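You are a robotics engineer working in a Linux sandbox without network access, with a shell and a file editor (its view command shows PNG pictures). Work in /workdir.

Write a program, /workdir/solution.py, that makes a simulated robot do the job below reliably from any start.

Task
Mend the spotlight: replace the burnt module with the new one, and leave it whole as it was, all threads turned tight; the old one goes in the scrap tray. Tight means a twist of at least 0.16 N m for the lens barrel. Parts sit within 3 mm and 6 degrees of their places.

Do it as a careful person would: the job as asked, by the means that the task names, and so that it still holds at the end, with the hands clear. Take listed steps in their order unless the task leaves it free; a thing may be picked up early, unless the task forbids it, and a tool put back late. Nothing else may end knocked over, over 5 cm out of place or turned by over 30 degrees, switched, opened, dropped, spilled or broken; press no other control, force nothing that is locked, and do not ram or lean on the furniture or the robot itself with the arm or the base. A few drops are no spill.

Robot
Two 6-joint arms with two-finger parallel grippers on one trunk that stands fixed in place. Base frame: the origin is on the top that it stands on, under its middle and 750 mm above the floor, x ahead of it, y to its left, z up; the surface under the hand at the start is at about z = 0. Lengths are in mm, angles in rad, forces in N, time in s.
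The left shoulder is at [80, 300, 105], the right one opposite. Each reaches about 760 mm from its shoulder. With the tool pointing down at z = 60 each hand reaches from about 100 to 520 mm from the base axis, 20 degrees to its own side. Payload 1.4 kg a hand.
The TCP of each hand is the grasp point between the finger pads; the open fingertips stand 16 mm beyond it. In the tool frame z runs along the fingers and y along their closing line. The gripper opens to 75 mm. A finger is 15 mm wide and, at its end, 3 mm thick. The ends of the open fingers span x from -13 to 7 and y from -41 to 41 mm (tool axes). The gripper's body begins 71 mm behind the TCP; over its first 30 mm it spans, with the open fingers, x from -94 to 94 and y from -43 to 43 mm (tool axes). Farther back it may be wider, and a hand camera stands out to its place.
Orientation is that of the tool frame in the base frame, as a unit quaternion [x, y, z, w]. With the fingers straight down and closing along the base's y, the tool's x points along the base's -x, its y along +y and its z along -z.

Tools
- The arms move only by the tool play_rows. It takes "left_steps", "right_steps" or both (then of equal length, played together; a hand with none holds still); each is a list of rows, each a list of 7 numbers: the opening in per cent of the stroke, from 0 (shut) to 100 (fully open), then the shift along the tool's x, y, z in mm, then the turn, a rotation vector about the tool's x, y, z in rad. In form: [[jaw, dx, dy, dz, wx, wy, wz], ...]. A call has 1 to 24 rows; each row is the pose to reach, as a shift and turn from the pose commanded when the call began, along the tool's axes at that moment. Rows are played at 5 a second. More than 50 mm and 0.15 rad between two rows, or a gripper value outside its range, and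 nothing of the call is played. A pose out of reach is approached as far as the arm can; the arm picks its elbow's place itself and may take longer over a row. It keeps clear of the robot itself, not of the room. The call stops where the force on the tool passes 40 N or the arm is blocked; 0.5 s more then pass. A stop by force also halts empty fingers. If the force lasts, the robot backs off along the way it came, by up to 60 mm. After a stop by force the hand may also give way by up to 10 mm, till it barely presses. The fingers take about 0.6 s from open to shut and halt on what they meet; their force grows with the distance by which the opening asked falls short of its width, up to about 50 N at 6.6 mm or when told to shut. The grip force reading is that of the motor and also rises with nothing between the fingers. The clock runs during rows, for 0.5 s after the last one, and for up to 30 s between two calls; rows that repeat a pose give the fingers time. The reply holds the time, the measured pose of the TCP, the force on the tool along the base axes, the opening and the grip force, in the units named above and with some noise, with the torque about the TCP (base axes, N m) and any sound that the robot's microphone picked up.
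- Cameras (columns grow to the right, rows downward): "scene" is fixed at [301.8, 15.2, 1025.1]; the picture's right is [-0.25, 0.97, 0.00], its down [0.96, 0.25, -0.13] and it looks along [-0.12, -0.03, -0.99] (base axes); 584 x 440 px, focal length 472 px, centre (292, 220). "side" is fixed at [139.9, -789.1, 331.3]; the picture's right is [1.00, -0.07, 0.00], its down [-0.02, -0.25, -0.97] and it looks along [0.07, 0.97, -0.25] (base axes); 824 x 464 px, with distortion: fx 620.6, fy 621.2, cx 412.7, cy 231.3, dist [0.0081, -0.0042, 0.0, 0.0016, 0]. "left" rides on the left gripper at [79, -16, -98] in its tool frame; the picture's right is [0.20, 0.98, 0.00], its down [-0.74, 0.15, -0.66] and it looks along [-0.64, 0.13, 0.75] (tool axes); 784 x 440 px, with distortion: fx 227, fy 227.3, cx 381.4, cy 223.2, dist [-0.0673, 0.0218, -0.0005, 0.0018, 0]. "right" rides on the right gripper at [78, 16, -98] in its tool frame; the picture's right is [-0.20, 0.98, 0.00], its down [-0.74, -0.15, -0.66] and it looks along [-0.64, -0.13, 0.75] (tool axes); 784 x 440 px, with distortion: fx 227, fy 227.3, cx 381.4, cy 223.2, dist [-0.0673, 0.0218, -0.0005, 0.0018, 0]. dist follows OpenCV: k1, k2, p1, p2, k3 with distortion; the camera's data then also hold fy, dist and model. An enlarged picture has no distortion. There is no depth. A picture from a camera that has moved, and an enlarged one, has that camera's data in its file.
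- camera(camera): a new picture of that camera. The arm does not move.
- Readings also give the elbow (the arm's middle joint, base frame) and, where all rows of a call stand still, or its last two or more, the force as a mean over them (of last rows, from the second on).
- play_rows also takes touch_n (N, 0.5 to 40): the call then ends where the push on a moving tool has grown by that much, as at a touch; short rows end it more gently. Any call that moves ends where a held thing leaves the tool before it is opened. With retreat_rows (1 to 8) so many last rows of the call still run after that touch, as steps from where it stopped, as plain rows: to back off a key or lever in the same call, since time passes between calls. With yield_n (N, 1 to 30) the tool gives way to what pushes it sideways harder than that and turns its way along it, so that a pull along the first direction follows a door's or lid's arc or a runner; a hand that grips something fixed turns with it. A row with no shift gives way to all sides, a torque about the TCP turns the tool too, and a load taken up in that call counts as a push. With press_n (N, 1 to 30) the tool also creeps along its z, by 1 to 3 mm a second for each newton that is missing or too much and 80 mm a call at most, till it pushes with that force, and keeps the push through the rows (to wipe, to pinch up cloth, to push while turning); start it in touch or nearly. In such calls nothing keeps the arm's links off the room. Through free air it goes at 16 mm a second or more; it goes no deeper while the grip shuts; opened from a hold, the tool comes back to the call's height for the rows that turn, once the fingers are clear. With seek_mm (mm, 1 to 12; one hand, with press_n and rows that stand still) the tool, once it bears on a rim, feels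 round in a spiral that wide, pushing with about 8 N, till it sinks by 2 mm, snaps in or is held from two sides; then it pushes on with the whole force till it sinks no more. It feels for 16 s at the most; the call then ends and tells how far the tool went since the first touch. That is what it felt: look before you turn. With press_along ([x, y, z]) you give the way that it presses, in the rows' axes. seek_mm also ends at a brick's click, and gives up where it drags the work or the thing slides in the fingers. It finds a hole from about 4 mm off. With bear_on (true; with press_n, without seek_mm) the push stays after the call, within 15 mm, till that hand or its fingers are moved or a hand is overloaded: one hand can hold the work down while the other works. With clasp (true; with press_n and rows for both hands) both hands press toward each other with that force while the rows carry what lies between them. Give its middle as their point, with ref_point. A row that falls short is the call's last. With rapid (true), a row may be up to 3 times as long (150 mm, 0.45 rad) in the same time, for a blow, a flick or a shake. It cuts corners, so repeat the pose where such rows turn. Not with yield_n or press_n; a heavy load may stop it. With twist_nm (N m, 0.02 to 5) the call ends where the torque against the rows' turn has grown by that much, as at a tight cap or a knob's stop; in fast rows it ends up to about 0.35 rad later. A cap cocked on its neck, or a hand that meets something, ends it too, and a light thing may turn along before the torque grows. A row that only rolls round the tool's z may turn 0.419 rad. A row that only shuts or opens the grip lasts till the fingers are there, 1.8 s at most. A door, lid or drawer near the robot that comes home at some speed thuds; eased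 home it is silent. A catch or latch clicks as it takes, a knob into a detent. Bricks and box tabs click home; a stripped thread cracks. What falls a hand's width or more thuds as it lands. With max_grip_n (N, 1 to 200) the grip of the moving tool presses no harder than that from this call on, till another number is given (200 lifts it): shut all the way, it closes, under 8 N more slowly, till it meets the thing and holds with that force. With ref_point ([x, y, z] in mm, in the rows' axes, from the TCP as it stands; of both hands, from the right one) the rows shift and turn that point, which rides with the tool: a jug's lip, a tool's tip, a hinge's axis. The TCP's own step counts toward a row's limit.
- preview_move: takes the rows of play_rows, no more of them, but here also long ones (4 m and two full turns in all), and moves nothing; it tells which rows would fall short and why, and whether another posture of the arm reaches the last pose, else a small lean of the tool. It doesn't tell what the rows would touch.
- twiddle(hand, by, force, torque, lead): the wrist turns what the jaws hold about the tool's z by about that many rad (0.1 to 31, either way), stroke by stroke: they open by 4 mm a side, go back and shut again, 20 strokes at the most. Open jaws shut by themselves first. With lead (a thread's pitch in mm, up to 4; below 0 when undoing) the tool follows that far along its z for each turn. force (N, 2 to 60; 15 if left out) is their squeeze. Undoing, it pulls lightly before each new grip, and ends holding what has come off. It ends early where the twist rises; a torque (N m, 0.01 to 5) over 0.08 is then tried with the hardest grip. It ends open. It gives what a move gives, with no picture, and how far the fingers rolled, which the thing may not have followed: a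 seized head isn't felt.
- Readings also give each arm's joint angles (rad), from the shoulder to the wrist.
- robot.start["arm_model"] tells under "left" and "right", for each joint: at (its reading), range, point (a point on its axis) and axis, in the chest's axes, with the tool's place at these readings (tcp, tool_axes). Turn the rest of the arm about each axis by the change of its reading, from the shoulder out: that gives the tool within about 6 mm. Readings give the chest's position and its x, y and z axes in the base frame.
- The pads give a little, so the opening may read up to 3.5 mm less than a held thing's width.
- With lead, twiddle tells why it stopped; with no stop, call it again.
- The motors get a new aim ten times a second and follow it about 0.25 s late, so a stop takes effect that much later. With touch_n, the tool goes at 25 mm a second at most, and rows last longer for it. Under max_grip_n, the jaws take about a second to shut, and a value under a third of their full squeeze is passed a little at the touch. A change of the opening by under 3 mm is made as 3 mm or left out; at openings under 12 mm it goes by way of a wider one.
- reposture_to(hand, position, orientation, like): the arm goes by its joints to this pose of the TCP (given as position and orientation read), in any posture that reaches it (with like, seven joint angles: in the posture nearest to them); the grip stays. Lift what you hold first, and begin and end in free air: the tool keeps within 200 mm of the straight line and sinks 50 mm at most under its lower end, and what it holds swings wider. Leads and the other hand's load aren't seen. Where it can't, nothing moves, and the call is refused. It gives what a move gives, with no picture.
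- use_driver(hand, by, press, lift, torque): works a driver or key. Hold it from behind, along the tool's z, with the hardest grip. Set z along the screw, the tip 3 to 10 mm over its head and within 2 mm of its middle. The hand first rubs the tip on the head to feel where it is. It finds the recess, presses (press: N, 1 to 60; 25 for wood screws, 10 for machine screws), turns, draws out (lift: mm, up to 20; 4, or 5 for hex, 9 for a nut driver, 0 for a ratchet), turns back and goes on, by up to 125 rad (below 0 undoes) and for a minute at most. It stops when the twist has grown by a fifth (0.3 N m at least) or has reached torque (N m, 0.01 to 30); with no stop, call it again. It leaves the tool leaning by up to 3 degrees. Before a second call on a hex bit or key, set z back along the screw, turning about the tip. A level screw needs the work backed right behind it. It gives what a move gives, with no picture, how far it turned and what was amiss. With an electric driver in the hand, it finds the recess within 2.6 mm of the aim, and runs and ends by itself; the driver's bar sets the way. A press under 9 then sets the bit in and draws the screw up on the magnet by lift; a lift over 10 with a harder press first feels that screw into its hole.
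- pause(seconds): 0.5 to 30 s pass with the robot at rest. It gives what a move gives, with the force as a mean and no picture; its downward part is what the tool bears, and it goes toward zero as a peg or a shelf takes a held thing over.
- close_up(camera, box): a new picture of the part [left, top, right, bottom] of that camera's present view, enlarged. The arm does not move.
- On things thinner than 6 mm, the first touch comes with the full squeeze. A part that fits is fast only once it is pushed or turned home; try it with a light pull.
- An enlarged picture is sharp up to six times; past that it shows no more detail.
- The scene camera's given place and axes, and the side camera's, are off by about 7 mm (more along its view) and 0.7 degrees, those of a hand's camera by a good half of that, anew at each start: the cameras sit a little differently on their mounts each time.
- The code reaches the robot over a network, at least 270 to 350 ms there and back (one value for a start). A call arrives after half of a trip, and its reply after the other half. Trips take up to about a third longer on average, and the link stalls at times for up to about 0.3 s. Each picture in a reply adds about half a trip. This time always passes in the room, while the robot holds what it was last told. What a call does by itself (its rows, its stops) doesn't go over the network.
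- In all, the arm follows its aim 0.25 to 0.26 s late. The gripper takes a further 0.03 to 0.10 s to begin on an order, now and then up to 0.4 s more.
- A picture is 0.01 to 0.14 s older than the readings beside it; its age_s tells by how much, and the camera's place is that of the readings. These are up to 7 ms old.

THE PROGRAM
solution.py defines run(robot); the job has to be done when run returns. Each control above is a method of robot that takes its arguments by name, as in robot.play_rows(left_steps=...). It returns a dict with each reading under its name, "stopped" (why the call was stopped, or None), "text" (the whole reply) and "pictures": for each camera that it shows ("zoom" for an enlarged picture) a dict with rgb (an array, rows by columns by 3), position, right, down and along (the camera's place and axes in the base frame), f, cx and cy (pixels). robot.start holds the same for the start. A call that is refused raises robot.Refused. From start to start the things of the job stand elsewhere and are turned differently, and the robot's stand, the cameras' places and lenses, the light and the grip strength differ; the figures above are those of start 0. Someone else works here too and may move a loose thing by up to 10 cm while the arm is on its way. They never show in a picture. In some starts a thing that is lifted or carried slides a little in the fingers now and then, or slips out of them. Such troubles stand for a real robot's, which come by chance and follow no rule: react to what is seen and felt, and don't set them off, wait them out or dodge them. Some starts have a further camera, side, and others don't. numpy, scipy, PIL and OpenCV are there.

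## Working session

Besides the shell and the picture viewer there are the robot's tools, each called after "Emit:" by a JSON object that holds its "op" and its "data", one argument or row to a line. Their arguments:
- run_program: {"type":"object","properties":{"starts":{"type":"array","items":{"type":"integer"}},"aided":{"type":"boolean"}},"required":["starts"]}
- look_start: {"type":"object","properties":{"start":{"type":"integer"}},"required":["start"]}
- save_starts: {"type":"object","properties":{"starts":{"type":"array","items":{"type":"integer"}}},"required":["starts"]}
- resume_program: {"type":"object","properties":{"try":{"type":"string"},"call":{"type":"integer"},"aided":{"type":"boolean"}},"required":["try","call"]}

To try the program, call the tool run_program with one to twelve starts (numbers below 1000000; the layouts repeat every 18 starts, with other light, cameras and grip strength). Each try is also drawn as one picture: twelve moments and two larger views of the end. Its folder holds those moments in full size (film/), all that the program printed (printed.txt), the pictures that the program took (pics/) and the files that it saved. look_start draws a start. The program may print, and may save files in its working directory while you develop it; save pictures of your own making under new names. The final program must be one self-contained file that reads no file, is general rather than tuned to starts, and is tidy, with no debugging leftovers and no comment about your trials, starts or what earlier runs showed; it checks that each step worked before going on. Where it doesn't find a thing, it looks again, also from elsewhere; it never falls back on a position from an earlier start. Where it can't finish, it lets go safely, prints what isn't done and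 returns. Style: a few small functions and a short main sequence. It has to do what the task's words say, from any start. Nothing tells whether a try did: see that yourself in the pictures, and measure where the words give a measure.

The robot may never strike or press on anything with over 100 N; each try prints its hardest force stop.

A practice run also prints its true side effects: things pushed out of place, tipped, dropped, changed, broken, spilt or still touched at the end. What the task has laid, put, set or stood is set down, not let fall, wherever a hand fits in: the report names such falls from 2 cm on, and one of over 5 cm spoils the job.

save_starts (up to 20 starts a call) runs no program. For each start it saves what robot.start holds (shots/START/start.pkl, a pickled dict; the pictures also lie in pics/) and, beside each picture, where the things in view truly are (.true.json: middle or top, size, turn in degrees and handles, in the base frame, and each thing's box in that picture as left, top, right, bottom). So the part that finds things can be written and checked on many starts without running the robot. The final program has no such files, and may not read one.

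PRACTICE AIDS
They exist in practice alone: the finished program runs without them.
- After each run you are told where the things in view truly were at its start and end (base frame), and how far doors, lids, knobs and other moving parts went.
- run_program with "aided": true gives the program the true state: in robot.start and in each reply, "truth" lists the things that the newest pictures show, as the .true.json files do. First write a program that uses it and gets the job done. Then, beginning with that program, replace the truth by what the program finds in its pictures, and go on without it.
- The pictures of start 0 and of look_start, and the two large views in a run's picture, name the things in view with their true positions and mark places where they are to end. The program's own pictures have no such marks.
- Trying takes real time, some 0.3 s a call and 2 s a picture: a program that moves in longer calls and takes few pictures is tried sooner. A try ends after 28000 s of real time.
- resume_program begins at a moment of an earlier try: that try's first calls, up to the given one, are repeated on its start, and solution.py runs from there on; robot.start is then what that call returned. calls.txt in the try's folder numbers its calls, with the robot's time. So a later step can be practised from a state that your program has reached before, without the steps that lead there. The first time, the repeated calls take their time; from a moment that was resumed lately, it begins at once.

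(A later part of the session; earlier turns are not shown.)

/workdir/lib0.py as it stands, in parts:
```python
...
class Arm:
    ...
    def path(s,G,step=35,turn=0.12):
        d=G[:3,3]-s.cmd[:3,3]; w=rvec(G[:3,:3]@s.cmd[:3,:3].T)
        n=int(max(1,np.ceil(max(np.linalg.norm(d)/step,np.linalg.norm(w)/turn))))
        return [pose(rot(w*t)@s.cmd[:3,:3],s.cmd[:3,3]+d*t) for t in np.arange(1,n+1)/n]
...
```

```bash
cd /workdir; ls; wc -l kin.py trk.py models.py lib1.py e5.py t8.py; cat kin.py trk.py models.py
```

```text
e1.py
e2.py
e3.py
e4.py
e5.py
e6.py
geo.py
kin.py
lib0.py
lib1.py
models.py
mont.py
pics
runs
shots
solution.py
start0
t1.py
t2.py
t3.py
t4.py
t5.py
t6.py
t7.py
t8.py
trk.py
v
vis0.py
   33 kin.py
   89 trk.py
   19 models.py
   73 lib1.py
   42 e5.py
   31 t8.py
  287 total
import numpy as np
from scipy.spatial.transform import Rotation as Rot
def rot(v): return Rot.from_rotvec(v).as_matrix()
def pose(R,p):
    T=np.eye(4); T[:3,:3]=R; T[:3,3]=p; return T
def tool_rot(az, lean):
    return rot([0,0,az])@rot([0,-lean,0])@np.diag([-1.,1,-1])
class Chain:
    def __init__(s, start, side):
        m=start['arm_model'][side]; keep=[0,1,3,4,5,6]
        s.at=np.array(m['at'])[keep]; s.range=np.array(m['range'])[keep]
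        s.point=np.array(m['point'])[keep]+start['chest position']; s.axis=np.array(m['axis'])[keep]
        s.axis/=np.linalg.norm(s.axis,axis=1)[:,None]
        s.tool=pose(Rot.from_matrix(np.array(m['tool_axes']).T).as_matrix(), np.array(m['tcp'])+start['chest position'])
    def fk(s,q):
        T=np.eye(4); pts=[];ax=[]
        for a,p,d in zip(s.axis,s.point,q-s.at):
            pts.append(T[:3,:3]@p+T[:3,3]); ax.append(T[:3,:3]@a)
            R=rot(a*d); T=T@pose(R,p-R@p)
        return T@s.tool,np.array(pts),np.array(ax)
    def ik(s,G,q=None):
        if q is None:
            q=s.at.copy(); d=G[:3,3]-s.point[0]; q[0]=np.arctan2(d[1],d[0])*s.axis[0,2]
        for _ in range(60):
            T,p,a=s.fk(q)
            e=np.r_[(G[:3,3]-T[:3,3])/300,Rot.from_matrix(G[:3,:3]@T[:3,:3].T).as_rotvec()]
            if abs(e).max()<1e-4: return q
            J=np.vstack([np.cross(a,T[:3,3]-p).T/300,a.T])
            dq=np.linalg.solve(J.T@J+1e-4*np.eye(6),J.T@e); q=q+dq*min(1,0.4/abs(dq).max())
        return None
    def margin(s,G):
        q=s.ik(G)
        return -9 if q is None else min((q-s.range[:,0]).min(),(s.range[:,1]-q).min())
import numpy as np, cv2
from scipy.ndimage import map_coordinates
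Z=np.array([0.,0,1])
BRIGHT=np.array([1,1,1])/3.; DARK=-BRIGHT; NOT_GREEN=np.array([1.,-1,0]); YELLOW=np.array([.25,.25,-.5]); ANY=np.zeros(3)
def app(T,X): return np.asarray(X,float)@T[:3,:3].T+T[:3,3]
def inv(T): return np.linalg.inv(T)
class Shot:
    def __init__(s,p):
        s.rgb=p['rgb']; s.im=cv2.GaussianBlur(p['rgb'].astype(np.float32),(0,0),0.8)
        s.f=p['f']; s.c=np.array([p['cx'],p['cy']])-0.5; s.size=np.array(s.rgb.shape[1::-1])
        s.pose=pose(Rot.from_matrix(np.array([p['right'],p['down'],p['along']]).T).as_matrix(),p['position'])
    def pix(s,X): return X[...,:2]/X[...,2:]*s.f+s.c
    def sample(s,u):
        u=u.astype(np.float32); return cv2.remap(s.im,u[...,0],u[...,1],cv2.INTER_LINEAR,borderMode=cv2.BORDER_REPLICATE)
# an edge: rows of [point(3), tangent(3), outward(3), colour step(3), id]
def rows(P,T,O,step,tag=0):
    n=len(P); b=lambda v:np.broadcast_to(v,(n,3)); return np.c_[P,b(T),b(O),b(step),np.full(n,tag)]
def rim(r,z,step,n=60,at=(0,0),tag=0):
    t=np.linspace(0,2*np.pi,n,endpoint=False); o=np.c_[np.cos(t),np.sin(t),0*t]
    return rows(o*r+[at[0],at[1],z],np.cross(Z,o),o,step,tag)
def flanks(eye,r,z0,z1,step,n=10,at=(0,0),tag=0):
    e=eye[:2]-at; a=np.arctan2(e[1],e[0]); b=np.arccos(min(1,r/np.hypot(*e))); out=[]
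    for t in (a-b,a+b):
        o=np.array([np.cos(t),np.sin(t),0]); out.append(rows(o*r+[at[0],at[1],0]+np.linspace(z0,z1,n)[:,None]*Z,Z,o,step,tag))
    return np.vstack(out)
def facing(E,eye): return ((eye-E[:,:3])*E[:,6:9]).sum(1)/np.linalg.norm((eye-E[:,:3])[:,:2],axis=1)
def plate(eye,h=65,z=22,rho=3,n=25,tag=0):
    out=[]
    for o in np.array([[1.,0,0],[0,1,0],[-1,0,0],[0,-1,0]]):
        t=np.cross(Z,o); near=eye@o>h
        c=o*(h-rho)+Z*(rho if near else z-rho); v=eye-c; v=v-(v@t)*t; v/=np.linalg.norm(v)
        m=(v@Z)*o-(v@o)*Z
        out.append(rows(c+rho*m+np.linspace(-56,56,n)[:,None]*t,t,m,NOT_GREEN,tag+near))
    return np.vstack(out)
def hidden(P,eye,r,z0,z1):
    d=eye-P; dz=np.where(abs(d[:,2])<1e-6,1e-6,d[:,2]); ta,tb=(z0-P[:,2])/dz,(z1-P[:,2])/dz
    lo,hi=np.maximum(np.minimum(ta,tb),0),np.minimum(np.maximum(ta,tb),1)
    t=np.clip(-(P[:,:2]*d[:,:2]).sum(1)/((d[:,:2]**2).sum(1)+1e-9),lo,hi)
    return (lo<hi)&(np.linalg.norm(P[:,:2]+t[:,None]*d[:,:2],axis=1)<r)
def unhidden(E,eye,*solids):
    for s in solids: E=E[~hidden(E[:,:3],eye,*s)]
    return E
def layout(shot,T,E):
    X=app(T,E[:,:3]); u=shot.pix(X)
    t=shot.pix(X+0.1*E[:,3:6]@T[:3,:3].T)-u; n=np.c_[t[:,1],-t[:,0]]/(np.linalg.norm(t,axis=1)[:,None]+1e-9)
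    n*=np.sign(((shot.pix(X+0.1*E[:,6:9]@T[:3,:3].T)-u)*n).sum(1))[:,None]
    ok=(X[:,2]>20)&(u>3).all(1)&(u<shot.size-4).all(1)
    return X[ok],u[ok],n[ok],E[ok]
def response(d,step):
    r=(d*step).sum(-1); return np.where(np.abs(step).sum(-1)>0,r,np.linalg.norm(d,axis=-1)/1.7)
def probe(shot,u,n,E,w):
    s=np.arange(-w-1.5,w+1.6,0.5); t=np.c_[-n[:,1],n[:,0]]
    prof=sum(shot.sample(u[:,None]+s[None,:,None]*n[:,None]+k*t[:,None]) for k in (-1.5,0,1.5))/3
    r=response(prof[:,:-4]-prof[:,4:],E[:,None,9:12]); s=s[2:-2]
    a,b,c=r[:,:-2],r[:,1:-1],r[:,2:]; s=s[1:-1]
    score=np.where((b>=a)&(b>c)&(b>3),np.sqrt(np.minimum(abs(b),40))*np.exp(-0.7*(s/w)**2),0); k=score.argmax(1); i=np.arange(len(u))
    a,b,c=a[i,k],b[i,k],c[i,k]
    return s[k]+0.25*(a-c)/np.minimum(a-2*b+c,-1e-6),np.where(score[i,k]>0,np.minimum(b/12,1),0)
def coarse(shot,T,model,span):
    X,u,n,E=layout(shot,T,model(inv(T)[:3,3])); k=max(2.,span/18)
    im=cv2.GaussianBlur(shot.im,(0,0),k*0.6); g=np.arange(-span,span+1,k); S=np.stack(np.meshgrid(g,g),-1).reshape(-1,2)
    get=lambda v:cv2.remap(im,v[...,0].astype(np.float32),v[...,1].astype(np.float32),cv2.INTER_LINEAR,borderMode=cv2.BORDER_REPLICATE)
    v=u[None]+S[:,None]; t=np.c_[-n[:,1],n[:,0]]
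    r=response(get(v-k*n)-get(v+k*n),E[None,:,9:12])-np.linalg.norm(get(v-k*t)-get(v+k*t),axis=-1)/1.7
    s=S[np.clip(r,0,15).mean(1).argmax()]
    a=X.mean(0); b=np.r_[(shot.pix(a)+s-shot.c)/shot.f,1]
    w=np.cross(a/np.linalg.norm(a),b/np.linalg.norm(b))
    return pose(rot(w),np.zeros(3))@T
def fit(shot,T,model,sig=(10,10,10,.1,.1,.1),widths=(16,10,6,4,3,2,2),mask=None,prior=None):
    T0=T if prior is None else prior; W=1/np.array(sig)**2
    for w in widths:
        E=model(inv(T)[:3,3]); X,u,n,E=layout(shot,T,E)
        if mask is not None: k=mask(X); X,u,n,E=X[k],u[k],n[k],E[k]
        d,q=probe(shot,u,n,E,w); goal=u+d[:,None]*n
        for _ in range(4):
            X=app(T,E[:,:3]); res=((goal-shot.pix(X))*n).sum(1)
            g=np.c_[n,-(n*X[:,:2]).sum(1)/X[:,2]]*shot.f/X[:,2:]@T[:3,:3]
            J=np.c_[g,np.cross(E[:,:3],g)]; s=max(0.6,w/4); k=q/(1+(res/s)**2)**2/s**2/4
            D=inv(T)@T0; e0=np.r_[D[:3,3],Rot.from_matrix(D[:3,:3]).as_rotvec()]
            H=J.T@(J*k[:,None])+np.diag(W); x=np.linalg.solve(H,J.T@(k*res)+W*e0)
            T=T@pose(rot(x[3:]),x[:3])
    good=(q>0.3)&(abs(res)<1.2)
    return T,dict(share=good.mean(),n=len(good),rms=np.sqrt((res[good]**2).mean()),u=goal,good=good,E=E,res=res,J=J,nrm=n,sd=np.sqrt(np.diag(np.linalg.inv(H))),q=q)
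def overlay(shot,*infos,k=1):
    im=cv2.resize(shot.rgb[:,:,::-1],None,fx=k,fy=k,interpolation=cv2.INTER_CUBIC)
    for i in infos:
        for u,n,r,g in zip(i['u'],i['nrm'],i['res'],i['good']):
            cv2.circle(im,tuple(int(v) for v in ((u-n*r+.5)*k-.5)*16),18,(0,255,0) if g else (0,0,255),-1,cv2.LINE_AA,4)
    return im
def seg(a,b,o,n,tag=0):
    a,b=np.array(a,float),np.array(b,float); return rows(a+np.linspace(.12,.88,n)[:,None]*(b-a),(b-a)/np.linalg.norm(b-a),o,DARK,tag)
def fingers(op):
    out=[]
    for s in(-1,1):
        P=lambda x,y,z:[x,s*(y+op/2),z]
        out+=[seg(P(7,0,16),P(-3.55,0,16),[0,-s,0],10,0),seg(P(-3.55,0,16),P(-17.2,0,0),[0,-s,0],12,1),seg(P(7,0,16),P(7.8,3,16),[0,0,1],8,3),seg(P(8.1,2.5,15),P(10.2,4.6,-5),[0,s,0],12,4)]
    return np.vstack(out)
def body(eye,top):
    far=rim(37.6,61.9,BRIGHT,96,tag=2); side=rim(37.85,61.5,ANY,96,tag=8); low=rim(37.85,57,ANY,96,tag=3)
    P=plate(eye,65,25.8,4.5); P=P[P[:,12]==0]
    return unhidden(np.vstack([unhidden(P,eye,(40,22,63)),far[facing(far,eye)<0],side[facing(side,eye)>.2],low[facing(low,eye)>.3]]),eye,top)
def spot_closed(eye):
    foot=rim(26.6,62,DARK,60,tag=4); lip=rim(26.45,120.3,ANY,60,tag=5)
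    return np.vstack([body(eye,(29,63,122)),foot[facing(foot,eye)>.1],lip,flanks(eye,26.7,66,85,DARK,tag=6),flanks(eye,27.3,95,112,DARK,tag=7)])
def module(eye):
    foot=rim(19,0,BRIGHT,tag=0); top=rim(19,11,BRIGHT,tag=1); boss=rim(10,16,ANY,40,tag=2)
    holes=np.vstack([rim(2.1,11,DARK,16,(k*14.5,0),tag=4) for k in(-1,1)])
    return np.vstack([foot[facing(foot,eye)>.1],flanks(eye,19,2,9,BRIGHT,6,tag=5),unhidden(np.vstack([top,holes]),eye,(10.6,11.2,17.5)),boss[facing(boss,eye)>0],rim(7.45,17,YELLOW,40,tag=3)])
```

```bash
cd /workdir; cat lib1.py e5.py t8.py
```

```text
import pickle
LOG=[]
np.set_printoptions(suppress=True,linewidth=200,precision=2)
def rvec(R): return Rot.from_matrix(R).as_rotvec()
def shift(x,y,z): return pose(np.eye(3),[x,y,z])
def turn(a): return pose(rot([0,0,a]),[0,0,0])
def truth(r): return {t['name']:t for t in r['truth']}
def tpose(t,z=0): return pose(rot([0,0,np.radians(t['yaw'])]),[*t['centre'][:2],z])
def gap(A,B): return np.r_[A[:3,3]-B[:3,3],rvec(A[:3,:3]@B[:3,:3].T)]
def nudge(T,e): return pose(rot(e[3:])@T[:3,:3],T[:3,3]+e[:3])
def fmt(e): return '%s %s'%(e[:3].round(1),np.degrees(e[3:]).round(1))
class Hand:
    def __init__(s,robot,side):
        s.robot=robot; s.side=side; s.chain=Chain(robot.start,side); s.take(robot.start); s.cmd=s.read.copy(); s.jaw=100.
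        s.pic=robot.start['pictures'][side]; s.given=inv(s.read)@Shot(s.pic).pose; s.mount=s.given.copy()
        s.x=np.zeros(12); s.P=np.diag(np.r_[np.full(6,.02),15,15,3,.01,.01,.02]**2); s.seen=s.q.copy()
        s.base=s.chain.point[0]
    def take(s,r):
        s.r=r; k=s.side+'_'
        s.read=pose(Rot.from_quat(r[k+'orientation']).as_matrix(), r[k+'position'])
        s.q=np.array(r[k+'joint angles'])[[0,1,3,4,5,6]]
        s.force=np.array(r[k+'force']); s.moment=np.array(r[k+'moment']); s.opening=r[k+'opening']; s.grip=r[k+'finger_force']
    def H(s,q):
        T,p,a=s.chain.fk(q); return np.c_[np.vstack([np.cross(a,T[:3,3]-p).T,a.T]),np.eye(6)]
    def where(s): return nudge(s.read,s.H(s.q)@s.x)
    def aim(s,G):
        q=s.chain.ik(G,s.q)
        return nudge(G,-s.H(s.q if q is None else q)@s.x)
    def learn(s,T,level_only=False):
        d=min(1,np.linalg.norm(s.q-s.seen)/0.5); s.seen=s.q.copy()
        s.P[6:,6:]+=np.diag(np.r_[2,2,2,.006,.006,.006]**2)*(d+.05)
        k=[3,4] if level_only else list(range(6)); H=s.H(s.q)[k]; e=gap(T,s.where())[k]
        K=s.P@H.T@np.linalg.inv(H@s.P@H.T+np.diag(np.r_[.1,.1,.1,.003,.003,.003][k]**2)); s.x+=K@e; s.P-=K@H@s.P
    def rows(s,poses,jaw=None,raw=False,**kw):
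        if jaw is not None: s.jaw=jaw
        if not raw: poses=[s.aim(P) for P in poses]
        for i in range(0,len(poses),24):
            c=inv(s.cmd); Q=poses[i:i+24]
            r=s.robot.play_rows(**{s.side+'_steps':[[float(s.jaw),*map(float,(c@P)[:3,3]),*map(float,rvec((c@P)[:3,:3]))] for P in Q]},**kw)
            s.take(r); s.cmd=Q[-1].copy()
            if r['stopped']: s.cmd=s.read.copy(); print('STOP',r['stopped']); break
        return r
    def go(s,G,step=35,ang=0.12,hold=0,**kw):
        e=gap(s.aim(G),s.cmd); n=int(max(1,np.ceil(max(np.linalg.norm(e[:3])/step,np.linalg.norm(e[3:])/ang))))
        return s.rows([nudge(s.cmd,e*min(1,k/n)) for k in range(1,n+1+hold)],raw=True,**kw)
    def fingers(s,jaw,n=1,**kw): return s.rows([s.cmd]*n,jaw=jaw,raw=True,**kw)
    def show(s,tag):
        extra=[l for l in s.r['text'].split('\n') if not l.startswith(('left','right','chest','clock'))]
        print(tag,'t',s.r.get('clock'),'p',s.where()[:3,3].round(1),'lag',fmt(gap(s.cmd,s.read)),'F',s.force,'M',s.moment,'open',s.opening,s.grip,*extra)
    def snap(s,name,P,m=10):
        p=s.pic; X=app(inv(s.where()@s.mount),P); u=X[:,:2]/X[:,2:]*p['f']+[p['cx'],p['cy']]; h,w=p['rgb'].shape[:2]
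        box=np.clip(np.r_[u.min(0)-m,u.max(0)+m],0,[w,h,w,h])
        r=s.robot.close_up(camera=s.side,box=[int(b) for b in box]); sh=Shot(r['pictures']['zoom']); s.read=sh.pose@inv(s.given)
        LOG.append(dict(name=name,pic=r['pictures']['zoom'],truth=r.get('truth'),cam=s.where()@s.mount,mount=s.mount,q=s.q,read=s.read,opening=s.opening))
        cv2.imwrite(name+'.png',sh.rgb[:,:,::-1]); s.truth=truth(r) if 'truth' in r else None
        return sh
    def calibrate(s):
        sh=s.snap('fing'+s.side,app(s.where(),[[x,y,z] for x in(-20,12) for y in(-48,48) for z in(-5,22)]),8); m=lambda e:fingers(s.opening); best=None
        for d in(-12,-6,0,6,12):
            T=inv(s.given); T[2,3]+=d; T[:3,3]=coarse(sh,T,m,sh.f*0.1)[:3,3]
            T,i=fit(sh,T,m,sig=(10,10,10,.002,.002,.002),widths=(16,10,6,4,3,2))
            if best is None or i['share']>best[1]: best=T,i['share']
        s.mount=inv(best[0]); print('mount',s.mount[:3,3],best[1])
    def see(s,name,B,model,P,wide=False,m=10):
        sh=s.snap(name,app(B,P),25 if wide else m); T=inv(s.where()@s.mount)@B
        T=coarse(sh,T,model,sh.f*(0.12 if wide else .04)); T,i=fit(sh,T,model,sig=(30,30,30,.2,.2,.2),widths=(16,16,10,10,6,4,3,2,2) if wide else (10,8,6,4,3,2,2))
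        cv2.imwrite(name+'_o.png',overlay(sh,i)); return T,i
    def fix(s,name,B,model,P,wide=False):
        T,i=s.see(name,B,model,P,wide); W=B@inv(T)@inv(s.mount); print(name,'share %.2f'%i['share'],'innov',fmt(gap(W,s.where()))); s.learn(W)
def can(r,z0,z1): return np.vstack([rim(r,z0,ANY,16)[:,:3],rim(r,z1,ANY,16)[:,:3]])
def grasp(p,az,lean,h=2.5):
    return pose(tool_rot(az,lean),np.asarray(p,float)-h*np.array([np.cos(az),np.sin(az),0]))
def dump(): pickle.dump(LOG,open('log.pkl','wb'))
def run(robot):
    try: main(robot)
    finally: dump()
def tt(a,*names):
    for n in names:
        t=a.truth.get(n); print('   ',n,t and (t['centre'],t['yaw'],t['tilt'],t['foot_top_z']))
def main(robot):
    B=tpose(truth(robot.start)['spotlight body']); S=B[:3,3]
    a=Hand(robot,'right'); a.calibrate(); az=np.arctan2(*(S-a.base)[1::-1]); L=np.radians(20)
    a.go(pose(tool_rot(0,L),a.where()[:3,3]+[-40,0,70]))
    P=np.vstack([can(70,20,25),can(28,62,120)]); A=np.radians(55)
    for k,d in enumerate((0,A,-A)):
        a.go(grasp(S+[0,0,160],az+d,L),hold=2); a.fix('h%d'%k,B,spot_closed,P,k==0)
    z=108; a.go(grasp(S+[0,0,z],az-A,L,0),step=15,hold=2)
    for n in range(24):
        a.fingers(0,2,max_grip_n=25)
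        a.rows([grasp(S+[0,0,z+.6*t],az-A+2*A*t,L,0) for t in np.r_[np.linspace(0,1,15)[1:],1]]); z+=.6; z0=a.where()[2,3]
        if n>=5:
            a.go(grasp(S+[0,0,z+6],az+A,L,0),hold=2); a.show('pull%d'%n); a.snap('st%d'%n,app(B,can(40,58,125))); tt(a,'lens barrel','spotlight body')
            if a.where()[2,3]-z0>3 and a.force[2]>-4 and a.truth['spotlight body']['foot_top_z'][0]==0 and a.truth['lens barrel']['foot_top_z'][0]>62+.61*(n+1)+2: break
            a.go(grasp(S+[0,0,z],az+A,L,0))
        a.fingers(100); a.rows([grasp(S+[0,0,z],az+A-2*A*t,L,0) for t in np.linspace(0,1,15)[1:]])
    a.go(grasp(S+[0,0,170],az+A,L,0),step=6,hold=2); a.show('lifted'); a.snap('lifted',app(B,can(40,58,180))); tt(a,'lens barrel','reflector cup','burnt module')
    def park(xy,z,name,az2=None):
        b=np.arctan2(xy[1]+300,xy[0]-60) if az2 is None else az2
        a.go(grasp([*xy,170],b,L,0)); a.go(grasp([*xy,z+15],b,L,0),hold=1); a.show('over')
        a.go(grasp([*xy,z-10],b,L,0),step=4,touch_n=4); a.show('touch'); a.fingers(100); a.go(grasp([*xy,z+40],b,L,0),hold=2); a.snap(name,can(30,0,60)+[*xy,0]); a.go(grasp([*xy,170],b,L,0))
    def views(name,top):
        for k,(d,l,h) in enumerate([(0,20,25),(50,0,25),(-50,35,15),(0,20,50)]):
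            a.go(grasp(S+[0,0,top+h+10],az+np.radians(d),np.radians(l)),hold=2); a.snap('%s%d'%(name,k),app(B,can(39,56,top)),8)
            if k<2: a.snap('%sw%d'%(name,k),app(B,np.vstack([can(80,20,25),can(28,62,top)])))
    park((400,-130),46,'barrel_down'); tt(a,'lens barrel')
    views('cup',107); tt(a,'reflector cup','burnt module')
    a.fingers(80); a.go(grasp(S+[0,0,108],az,L),step=10,hold=3); a.fingers(0,2,max_grip_n=8); a.show('cup grip'); a.snap('cup_grip',app(B,can(30,70,110)))
    a.go(grasp(S+[0,0,150],az,L),step=6,hold=2); a.show('cup up'); a.snap('cup_up',app(B,can(30,70,150))); tt(a,'reflector cup','burnt module')
    park((380,-260),23,'cup_down'); tt(a,'reflector cup')
    views('burnt',91)
    a.fingers(80); a.go(grasp(S+[0,0,94],az,L),step=8,hold=3); a.fingers(0,2,max_grip_n=15); a.show('burnt grip'); a.snap('burnt_grip',app(B,can(30,62,95)))
    for k in range(1,6): a.go(grasp(S+[0,0,94+3*k],az,L),hold=2); a.show('burnt up')
    a.snap('burnt_up',app(B,can(28,62,108))); tt(a,'burnt module')
    a.go(grasp(S+[0,0,150],az,L)); park((255,140),24,'burnt_down'); tt(a,'burnt module')
    views('pins',81)
exec(open('kin.py').read()); exec(open('trk.py').read()); exec(open('geo.py').read()); exec(open('models.py').read()); import pickle,glob
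np.set_printoptions(suppress=True,linewidth=200,precision=2)
L=pickle.load(open('runs/008_start6/log.pkl','rb'))
B=pose(rot([0,0,np.radians(-87)]),[264,-79,0])
G=dict(h=65,z=25,rho=4,rf=37.6,zf=62,rfs=37.6,zfs=61.5,zf0=57.3,rn=21,zn=74,rn2=22,zn2=73,rp=1.7,dp=14.5,zp=81,rt=.8,rc=20,zc0=85,zc=107,rm=19,zm=85)
BRASS=np.array([.5,0,-.5])
def model(eye,G,kind):
    top=rim(G['rf'],G['zf'],BRIGHT,96,tag=2); side=rim(G['rfs'],G['zfs'],ANY,96,tag=8); low=rim(G['rfs'],G['zf0'],ANY,96,tag=3)
    P=plate(eye,G['h'],G['z'],G['rho']); P=P[P[:,12]==0]
    E=[unhidden(P,eye,(40,22,63)),top[facing(top,eye)<0],side[facing(side,eye)>.2],low[facing(low,eye)>.3]]
    E=[unhidden(np.vstack(E),eye,(23,63,{'pins':75,'burnt':88,'cup':108}[kind]))]
    n=rim(G['rn'],G['zn'],ANY,60,tag=4); n2=rim(G['rn2'],G['zn2'],ANY,60,tag=5); E+=[n[facing(n,eye)>0],n2[facing(n2,eye)>0],flanks(eye,G['rn2'],63,72,ANY,6,tag=9)]
    if kind=='pins':
        for k in(-1,1):
            at=np.array([k*G['dp'],0]); f=rim(G['rp'],G['zn'],BRASS,16,at,tag=11); t=rim(G['rt'],G['zp'],BRASS,16,at,tag=12)
            E+=[flanks(eye,G['rp'],75,79,BRASS,8,at,tag=10),f[facing(f,eye)>.2],t[facing(t,eye)<-.3]]
    if kind=='burnt':
        f=rim(G['rm'],74,BRASS,60,tag=13); t=rim(G['rm'],G['zm'],BRASS,60,tag=14); E+=[f[facing(f,eye)>.1],unhidden(t[facing(t,eye)<-.1],eye,(10.6,85.2,92)),flanks(eye,G['rm'],75,84,BRASS,6,tag=15),rim(7.45,91,-BRASS,30,tag=16)]
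        E+=[unhidden(np.vstack([rim(2.1,85,DARK,16,(k*14.5,0),tag=17) for k in(-1,1)]),eye,(10.6,85.2,92))]
    if kind=='cup':
        f=rim(G['rc'],G['zc0'],ANY,60,tag=18); E+=[f[facing(f,eye)>.1],rim(G['rc'],G['zc'],BRIGHT,60,tag=19),flanks(eye,G['rc'],87,105,ANY,8,tag=20)]
    return np.vstack(E)
V=[];N=[]
for e in L:
    k=e['name'].rstrip('w0123')
    if k not in('pins','burnt','cup'): continue
    s=Shot(e['pic']); m=lambda x:model(x,G,k); T=coarse(s,inv(e['cam'])@B,m,s.f*.04); T,i=fit(s,T,m,widths=(10,10,8)); V.append([s,T,k]); N.append(e)
I=refine(V,model,G,['z','rho','rf','zf','rfs','zfs','zf0','rn','zn','rn2','zn2','rp','dp','zp','rc','zc0','zc'],widths=(8,8,6,6,6,5,5,4,4,3,3,3,2,2,2,2))
for e,(s,T,_),i in zip(N,V,I):
    D=B@inv(T); print(e['name'],i['share'].round(2),i['rms'].round(2),D[:3,3]-e['cam'][:3,3],np.degrees(Rot.from_matrix(D[:3,:3]@e['cam'][:3,:3].T).as_rotvec()),' '.join('%d:%.1f'%(t,np.median(i['res'][i['E'][:,12]==t])) for t in np.unique(i['E'][:,12])))
    cv2.imwrite('v/o_%s.png'%e['name'],overlay(s,i,k=2))
```

```bash
cd /workdir; cat mont.py geo.py; ls shots/0 shots/0/pics runs; cat shots/0/pics/000_scene.true.json; python3 -c "
import pickle
s=pickle.load(open('shots/0/start.pkl','rb'))
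print(s.keys()); print(s['text']); print(s['arm_model']['right'])"
```

```text
import sys,cv2,numpy as np,glob
import os
if os.path.exists(sys.argv[1]): os.remove(sys.argv[1])
out,cols,w=sys.argv[1],int(sys.argv[2]),int(sys.argv[3]); ims=[]
for f in sys.argv[4:]:
    im=cv2.imread(f); h=int(w*440/784) if w>0 else 0
    im=cv2.resize(im,(w,int(im.shape[0]*w/im.shape[1])),interpolation=cv2.INTER_AREA)
    cv2.putText(im,f.split('/')[-1][:-4],(4,14),0,0.5,(0,255,255),1); ims.append(im)
rows=[]
for i in range(0,len(ims),cols):
    r=ims[i:i+cols]; H=max(x.shape[0] for x in r); row=np.zeros((H,w*cols,3),np.uint8)
    for j,x in enumerate(r): row[:x.shape[0],j*w:j*w+w]=x
    rows.append(row)
cv2.imwrite(out,np.vstack(rows))
def refine(views,model,G,free,widths=(10,8,6,5,4,3,3,2,2,2),sig=(50,50,50,.3,.3,.3)):
    """views: list of [shot,T]; joint fit of poses and dimensions"""
    for w in widths:
        A=np.eye(len(free))*5.0; b=np.zeros(len(free)); infos=[]
        for v in views:
            s,T=v[:2]; m=(lambda eye,G:model(eye,G,*v[2:]))
            T,i=fit(s,T,lambda e:m(e,G),sig=sig,widths=(w,)); v[1]=T; infos.append(i)
            eye=inv(T)[:3,3]; E0=m(eye,G); X=app(T,E0[:,:3]); u=s.pix(X); ok=(X[:,2]>20)&(u>3).all(1)&(u<s.size-4).all(1)
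            X,u,n,E=layout(s,T,E0); d,q=probe(s,u,n,E,w)
            g=np.c_[n,-(n*X[:,:2]).sum(1)/X[:,2]]*s.f/X[:,2:]@T[:3,:3]; J=np.c_[g,np.cross(E[:,:3],g)]
            K=np.array([((m(eye,{**G,k:G[k]+1e-5})[ok,:3]-E[:,:3])/1e-5*g).sum(1) for k in free]).T
            sg=max(.7,w/2); k=q/(1+(d/sg)**2)**2
            P=np.linalg.inv(J.T@(J*k[:,None])+np.eye(6)*1e-6); B=K.T@(J*k[:,None])
            A+=K.T@(K*k[:,None])-B@P@B.T; b+=K.T@(k*d)-B@P@(J.T@(k*d))
        x=np.linalg.solve(A,b)
        x*=min(1,1.5/abs(x).max())
        for k,dx in zip(free,x): G[k]+=float(dx)
    print({k:round(G[k],2) for k in G}); print('sd',dict(zip(free,(np.sqrt(np.diag(np.linalg.inv(A)))*.5).round(2).tolist())))
    return infos
runs:
002_start1
003_start6
004_start6
005_start6
006_start14
006_start17
006_start4
006_start9
007_start6
008_start6
009_start13
009_start6

shots/0:
pics
start.pkl

shots/0/pics:
000_left.json
000_left.png
000_left.true.json
000_right.json
000_right.png
000_right.true.json
000_scene.json
000_scene.png
000_scene.true.json
000_side.json
000_side.png
000_side.true.json
{"time_s": 0.0, "things": [{"name": "spotlight body", "centre": [235.0, 17.0, 41.0], "size": [130.0, 130.0, 81.0], "yaw": -67.0, "tilt": 0, "foot_top_z": [0.0, 81.0], "box": [267, 213, 336, 281]}, {"name": "new module", "centre": [192.0, -181.0, 9.0], "size": [38.0, 38.0, 17.0], "yaw": -35.0, "tilt": 0, "foot_top_z": [0.0, 17.0], "box": [209, 196, 227, 214]}, {"name": "reflector cup", "centre": [235.0, 17.0, 96.0], "size": [40.0, 40.0, 22.0], "yaw": -67.0, "tilt": 0, "foot_top_z": [85.0, 107.0], "box": [291, 233, 312, 255]}, {"name": "lens barrel", "centre": [235.0, 17.0, 91.0], "size": [54.0, 54.0, 58.0], "yaw": -67.0, "tilt": 0, "foot_top_z": [62.0, 120.0], "box": [287, 229, 316, 259]}, {"name": "burnt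 module", "centre": [235.0, 17.0, 83.0], "size": [38.0, 38.0, 17.0], "yaw": -67.0, "tilt": 0, "foot_top_z": [74.0, 91.0], "box": [296, 239, 307, 250]}, {"name": "scrap", "top": [255.0, 290.0, 4.0], "size": [134.0, 104.0], "yaw": -87.0}, {"name": "scrap tray", "centre": [255.0, 290.0, 14.0], "size": [140.0, 110.0, 28.0], "yaw": -87.0, "tilt": 0, "foot_top_z": [0.0, 28.0], "box": [387, 258, 463, 322]}, {"name": "blue tote", "centre": [625.0, -400.0, 50.0], "size": [260.0, 180.0, 100.0], "yaw": -91.0, "tilt": 0, "foot_top_z": [0.0, 100.0], "box": [0, 321, 131, 440]}, {"name": "leaflet", "centre": [570.0, 91.0, 133.0], "size": [420.0, 193.0, 265.0], "yaw": -76.0, "tilt": 0, "foot_top_z": [0.0, 265.0], "box": [171, 363, 416, 440]}]}dict_keys(['stopped', 'text', 'clock', 'left_position', 'left_orientation', 'left_force', 'left_moment', 'left_opening', 'left_finger_force', 'left_joint angles', 'left_elbow', 'right_position', 'right_orientation', 'right_force', 'right_moment', 'right_opening', 'right_finger_force', 'right_joint angles', 'right_elbow', 'chest position', 'chest axes', 'pictures', 'arm_model'])
clock: 0.0
left_position: [397.7, 295.0, 114.8]
left_orientation: [0.0, 1.0, -0.003, -0.007]
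left_force: [-0.6, 0.2, 0.6]
left_moment: [-0.02, 0.0, -0.04]
left_opening: 75.0
left_finger_force: 0.0
left_joint angles: [0.009, 0.443, 0.0, 1.325, 1.388, 1.564, 0.009]
left_elbow: [193.2, 299.0, 344.0]
right_position: [393.9, -295.4, 121.7]
right_orientation: [0.0, 1.0, 0.004, -0.021]
right_force: [-0.1, 0.6, -0.5]
right_moment: [0.02, 0.0, 0.0]
right_opening: 75.0
right_finger_force: 0.0
right_joint angles: [0.009, 0.457, 0.0, 1.281, 1.445, 1.564, 0.01]
right_elbow: [197.1, -299.2, 341.9]
chest position: [-0.1, 0.0, 105.1]
chest axes: [[1.0, 0.0, 0.0], [0.0, 1.0, 0.0], [0.0, 0.0, 1.0]]
{'at': [0.0089, 0.45728, 0.0, 1.28177, 1.44513, 1.56347, 0.0096], 'range': [[-2.58309, 3.01942], [-1.53589, 2.05949], [0.0, 0.0], [0.03491, 3.05433], [-1.53589, 1.53589], [0.03491, 3.10669], [-2.05949, 2.05949]], 'point': [[60.0, -300.0, -40.9], [80.0, -299.8, 0.0], [80.0, -299.8, 0.0], [196.5, -298.8, 236.9], [448.1, -296.5, 255.1], [484.4, -296.2, 179.4], [443.5, -296.3, 145.9]], 'axis': [[0.0, 0.0, 1.0], [-0.0089, 1.0, 0.0], [0.0, 0.0, 0.0], [-0.0089, 1.0, 0.0], [-0.0089, 1.0, 0.0], [-0.9991, -0.0089, 0.0425], [-0.0426, 0.007, -0.9991]], 'slides': [False, False, False, False, False, False, False], 'tcp': [393.9, -295.4, 16.9], 'tool_axes': [[-0.9991, 0.0008, 0.0426], [0.001, 1.0, 0.0069], [-0.0426, 0.007, -0.9991]]}
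```

View /workdir/start0/pics/000_scene.png

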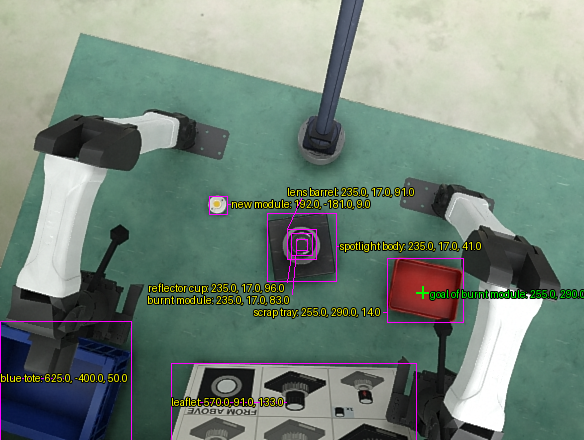

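```bash
cd /workdir; python3 mont.py v/a.png 5 400 $(for i in $(seq 0 17); do echo shots/$i/pics/000_scene.png; done); python3 - <<'E'
import json
for i in range(18):
    t={x['name']:x for x in json.load(open(f'shots/{i}/pics/000_scene.true.json'))['things']}
    import os
    print(i, *[(k[:6],t[k]['centre'][:2],t[k]['yaw']) for k in ('spotlight body','new module','scrap tray','blue tote','leaflet') if k in t], os.path.exists(f'shots/{i}/pics/000_side.png'))
E
ls runs/002_start1 runs/002_start1/pics v | head -120
```

```text
0 ('spotli', [235.0, 17.0], -67.0) ('new mo', [192.0, -181.0], -35.0) ('scrap ', [255.0, 290.0], -87.0) ('blue t', [625.0, -400.0], -91.0) ('leafle', [570.0, 91.0], -76.0) True
1 ('spotli', [155.0, -66.0], -50.0) ('new mo', [218.0, -205.0], -7.0) ('scrap ', [205.0, 140.0], -87.0) ('blue t', [575.0, -550.0], -91.0) ('leafle', [430.0, -43.0], -77.0) True
2 ('spotli', [363.0, -54.0], -63.0) ('new mo', [355.0, -259.0], -86.0) ('scrap ', [305.0, 140.0], -87.0) ('blue t', [675.0, -550.0], -91.0) ('leafle', [612.0, -120.0], -93.0) True
3 ('spotli', [207.0, -152.0], -27.0) ('new mo', [221.0, 116.0], -40.0) ('scrap ', [205.0, 240.0], -87.0) ('blue t', [575.0, -450.0], -91.0) ('leafle', [569.0, -62.0], -93.0) True
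4 ('spotli', [274.0, -203.0], -104.0) ('new mo', [316.0, 16.0], 176.0) ('scrap ', [255.0, 190.0], -87.0) ('blue t', [625.0, -500.0], -91.0) ('leafle', [642.0, 0.0], -85.0) True
5 ('spotli', [157.0, 0.0], -137.0) ('new mo', [286.0, -195.0], -151.0) ('scrap ', [255.0, 240.0], -87.0) ('blue t', [625.0, -450.0], -91.0) ('leafle', [546.0, 127.0], -106.0) True
6 ('spotli', [264.0, -79.0], -87.0) ('new mo', [294.0, -197.0], -170.0) ('scrap ', [255.0, 140.0], -87.0) ('blue t', [625.0, -550.0], -91.0) ('leafle', [565.0, 14.0], -104.0) True
7 ('spotli', [364.0, -111.0], -63.0) ('new mo', [239.0, -255.0], -54.0) ('scrap ', [305.0, 140.0], -87.0) ('blue t', [675.0, -550.0], -91.0) ('leafle', [607.0, -154.0], -95.0) True
8 ('spotli', [295.0, -54.0], -84.0) ('new mo', [283.0, -182.0], 130.0) ('scrap ', [305.0, 190.0], -87.0) ('blue t', [675.0, -500.0], -91.0) ('leafle', [543.0, -75.0], -91.0) True
9 ('spotli', [181.0, -90.0], -67.0) ('new mo', [369.0, -83.0], 133.0) ('scrap ', [305.0, 190.0], -87.0) ('blue t', [675.0, -500.0], -91.0) ('leafle', [607.0, 60.0], -107.0) True
10 ('spotli', [339.0, -89.0], -59.0) ('new mo', [405.0, -239.0], -118.0) ('scrap ', [305.0, 190.0], -87.0) ('blue t', [675.0, -500.0], -91.0) ('leafle', [594.0, -67.0], -99.0) True
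11 ('spotli', [214.0, 9.0], -105.0) ('new mo', [383.0, -103.0], -104.0) ('scrap ', [305.0, 190.0], -87.0) ('blue t', [675.0, -500.0], -91.0) ('leafle', [602.0, 56.0], -99.0) True
12 ('spotli', [294.0, 62.0], -14.0) ('new mo', [216.0, -159.0], 75.0) ('scrap ', [255.0, 290.0], -87.0) ('blue t', [625.0, -400.0], -91.0) ('leafle', [626.0, -7.0], -83.0) True
13 ('spotli', [303.0, -106.0], -71.0) ('new mo', [451.0, -112.0], -143.0) ('scrap ', [305.0, 90.0], -87.0) ('blue t', [675.0, -600.0], -91.0) ('leafle', [640.0, -152.0], -94.0) True
14 ('spotli', [209.0, 45.0], -85.0) ('new mo', [230.0, -195.0], 159.0) ('scrap ', [305.0, 290.0], -87.0) ('blue t', [675.0, -400.0], -91.0) ('leafle', [641.0, 98.0], -101.0) True
15 ('spotli', [384.0, -144.0], -164.0) ('new mo', [241.0, -182.0], 99.0) ('scrap ', [305.0, 140.0], -87.0) ('blue t', [675.0, -550.0], -91.0) ('leafle', [651.0, -120.0], -79.0) True
16 ('spotli', [359.0, 42.0], -136.0) ('new mo', [250.0, -205.0], -159.0) ('scrap ', [305.0, 290.0], -87.0) ('blue t', [675.0, -400.0], -91.0) ('leafle', [669.0, 31.0], -100.0) True
17 ('spotli', [286.0, 85.0], -40.0) ('new mo', [441.0, -25.0], -92.0) ('scrap ', [305.0, 290.0], -87.0) ('blue t', [675.0, -400.0], -91.0) ('leafle', [667.0, 32.0], -90.0) True
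runs/002_start1:
calls.txt
film
film.png
leaf.png
leaf1.png
leaf2.png
leaf3.png
leaf4.png
mod.png
pics
printed.txt
solution.py
spot.png

runs/002_start1/pics:
000_left.json
000_left.png
000_right.json
000_right.png
000_scene.json
000_scene.png
000_side.json
000_side.png
001_zoom.json
001_zoom.png
002_zoom.json
002_zoom.png
003_zoom.json
003_zoom.png
004_zoom.json
004_zoom.png
005_zoom.json
005_zoom.png
006_zoom.json
006_zoom.png
007_zoom.json
007_zoom.png
008_side.json
008_side.png

v:
a.png
o_burnt0.png
o_burnt1.png
o_burnt2.png
o_burnt3.png
o_burntw0.png
o_burntw1.png
o_cup0.png
o_cup1.png
o_cup2.png
o_cup3.png
o_cupw0.png
o_cupw1.png
o_f0.png
o_f1.png
o_f10.png
o_f11.png
o_f12.png
o_f13.png
o_f14.png
o_f15.png
o_f2.png
o_f3.png
o_f4.png
o_f5.png
o_f6.png
o_f7.png
o_f8.png
o_f9.png
o_h0.png
o_h1.png
o_h2.png
o_h3.png
o_h4.png
o_h5.png
o_m0.png
o_m1.png
o_m2.png
o_m3.png
o_m4.png
o_m5.png
o_m6.png
o_m7.png
o_pins0.png
o_pins1.png
o_pins2.png
o_pins3.png
o_pinsw0.png
o_pinsw1.png
o_s1.png
o_s4.png
o_sides.png
o_z.png
o_z0.png
o_z1.png
o_z2.png
o_z3.png
o_z4.png
o_z5.png
scenes0.png
scenes1.png
```

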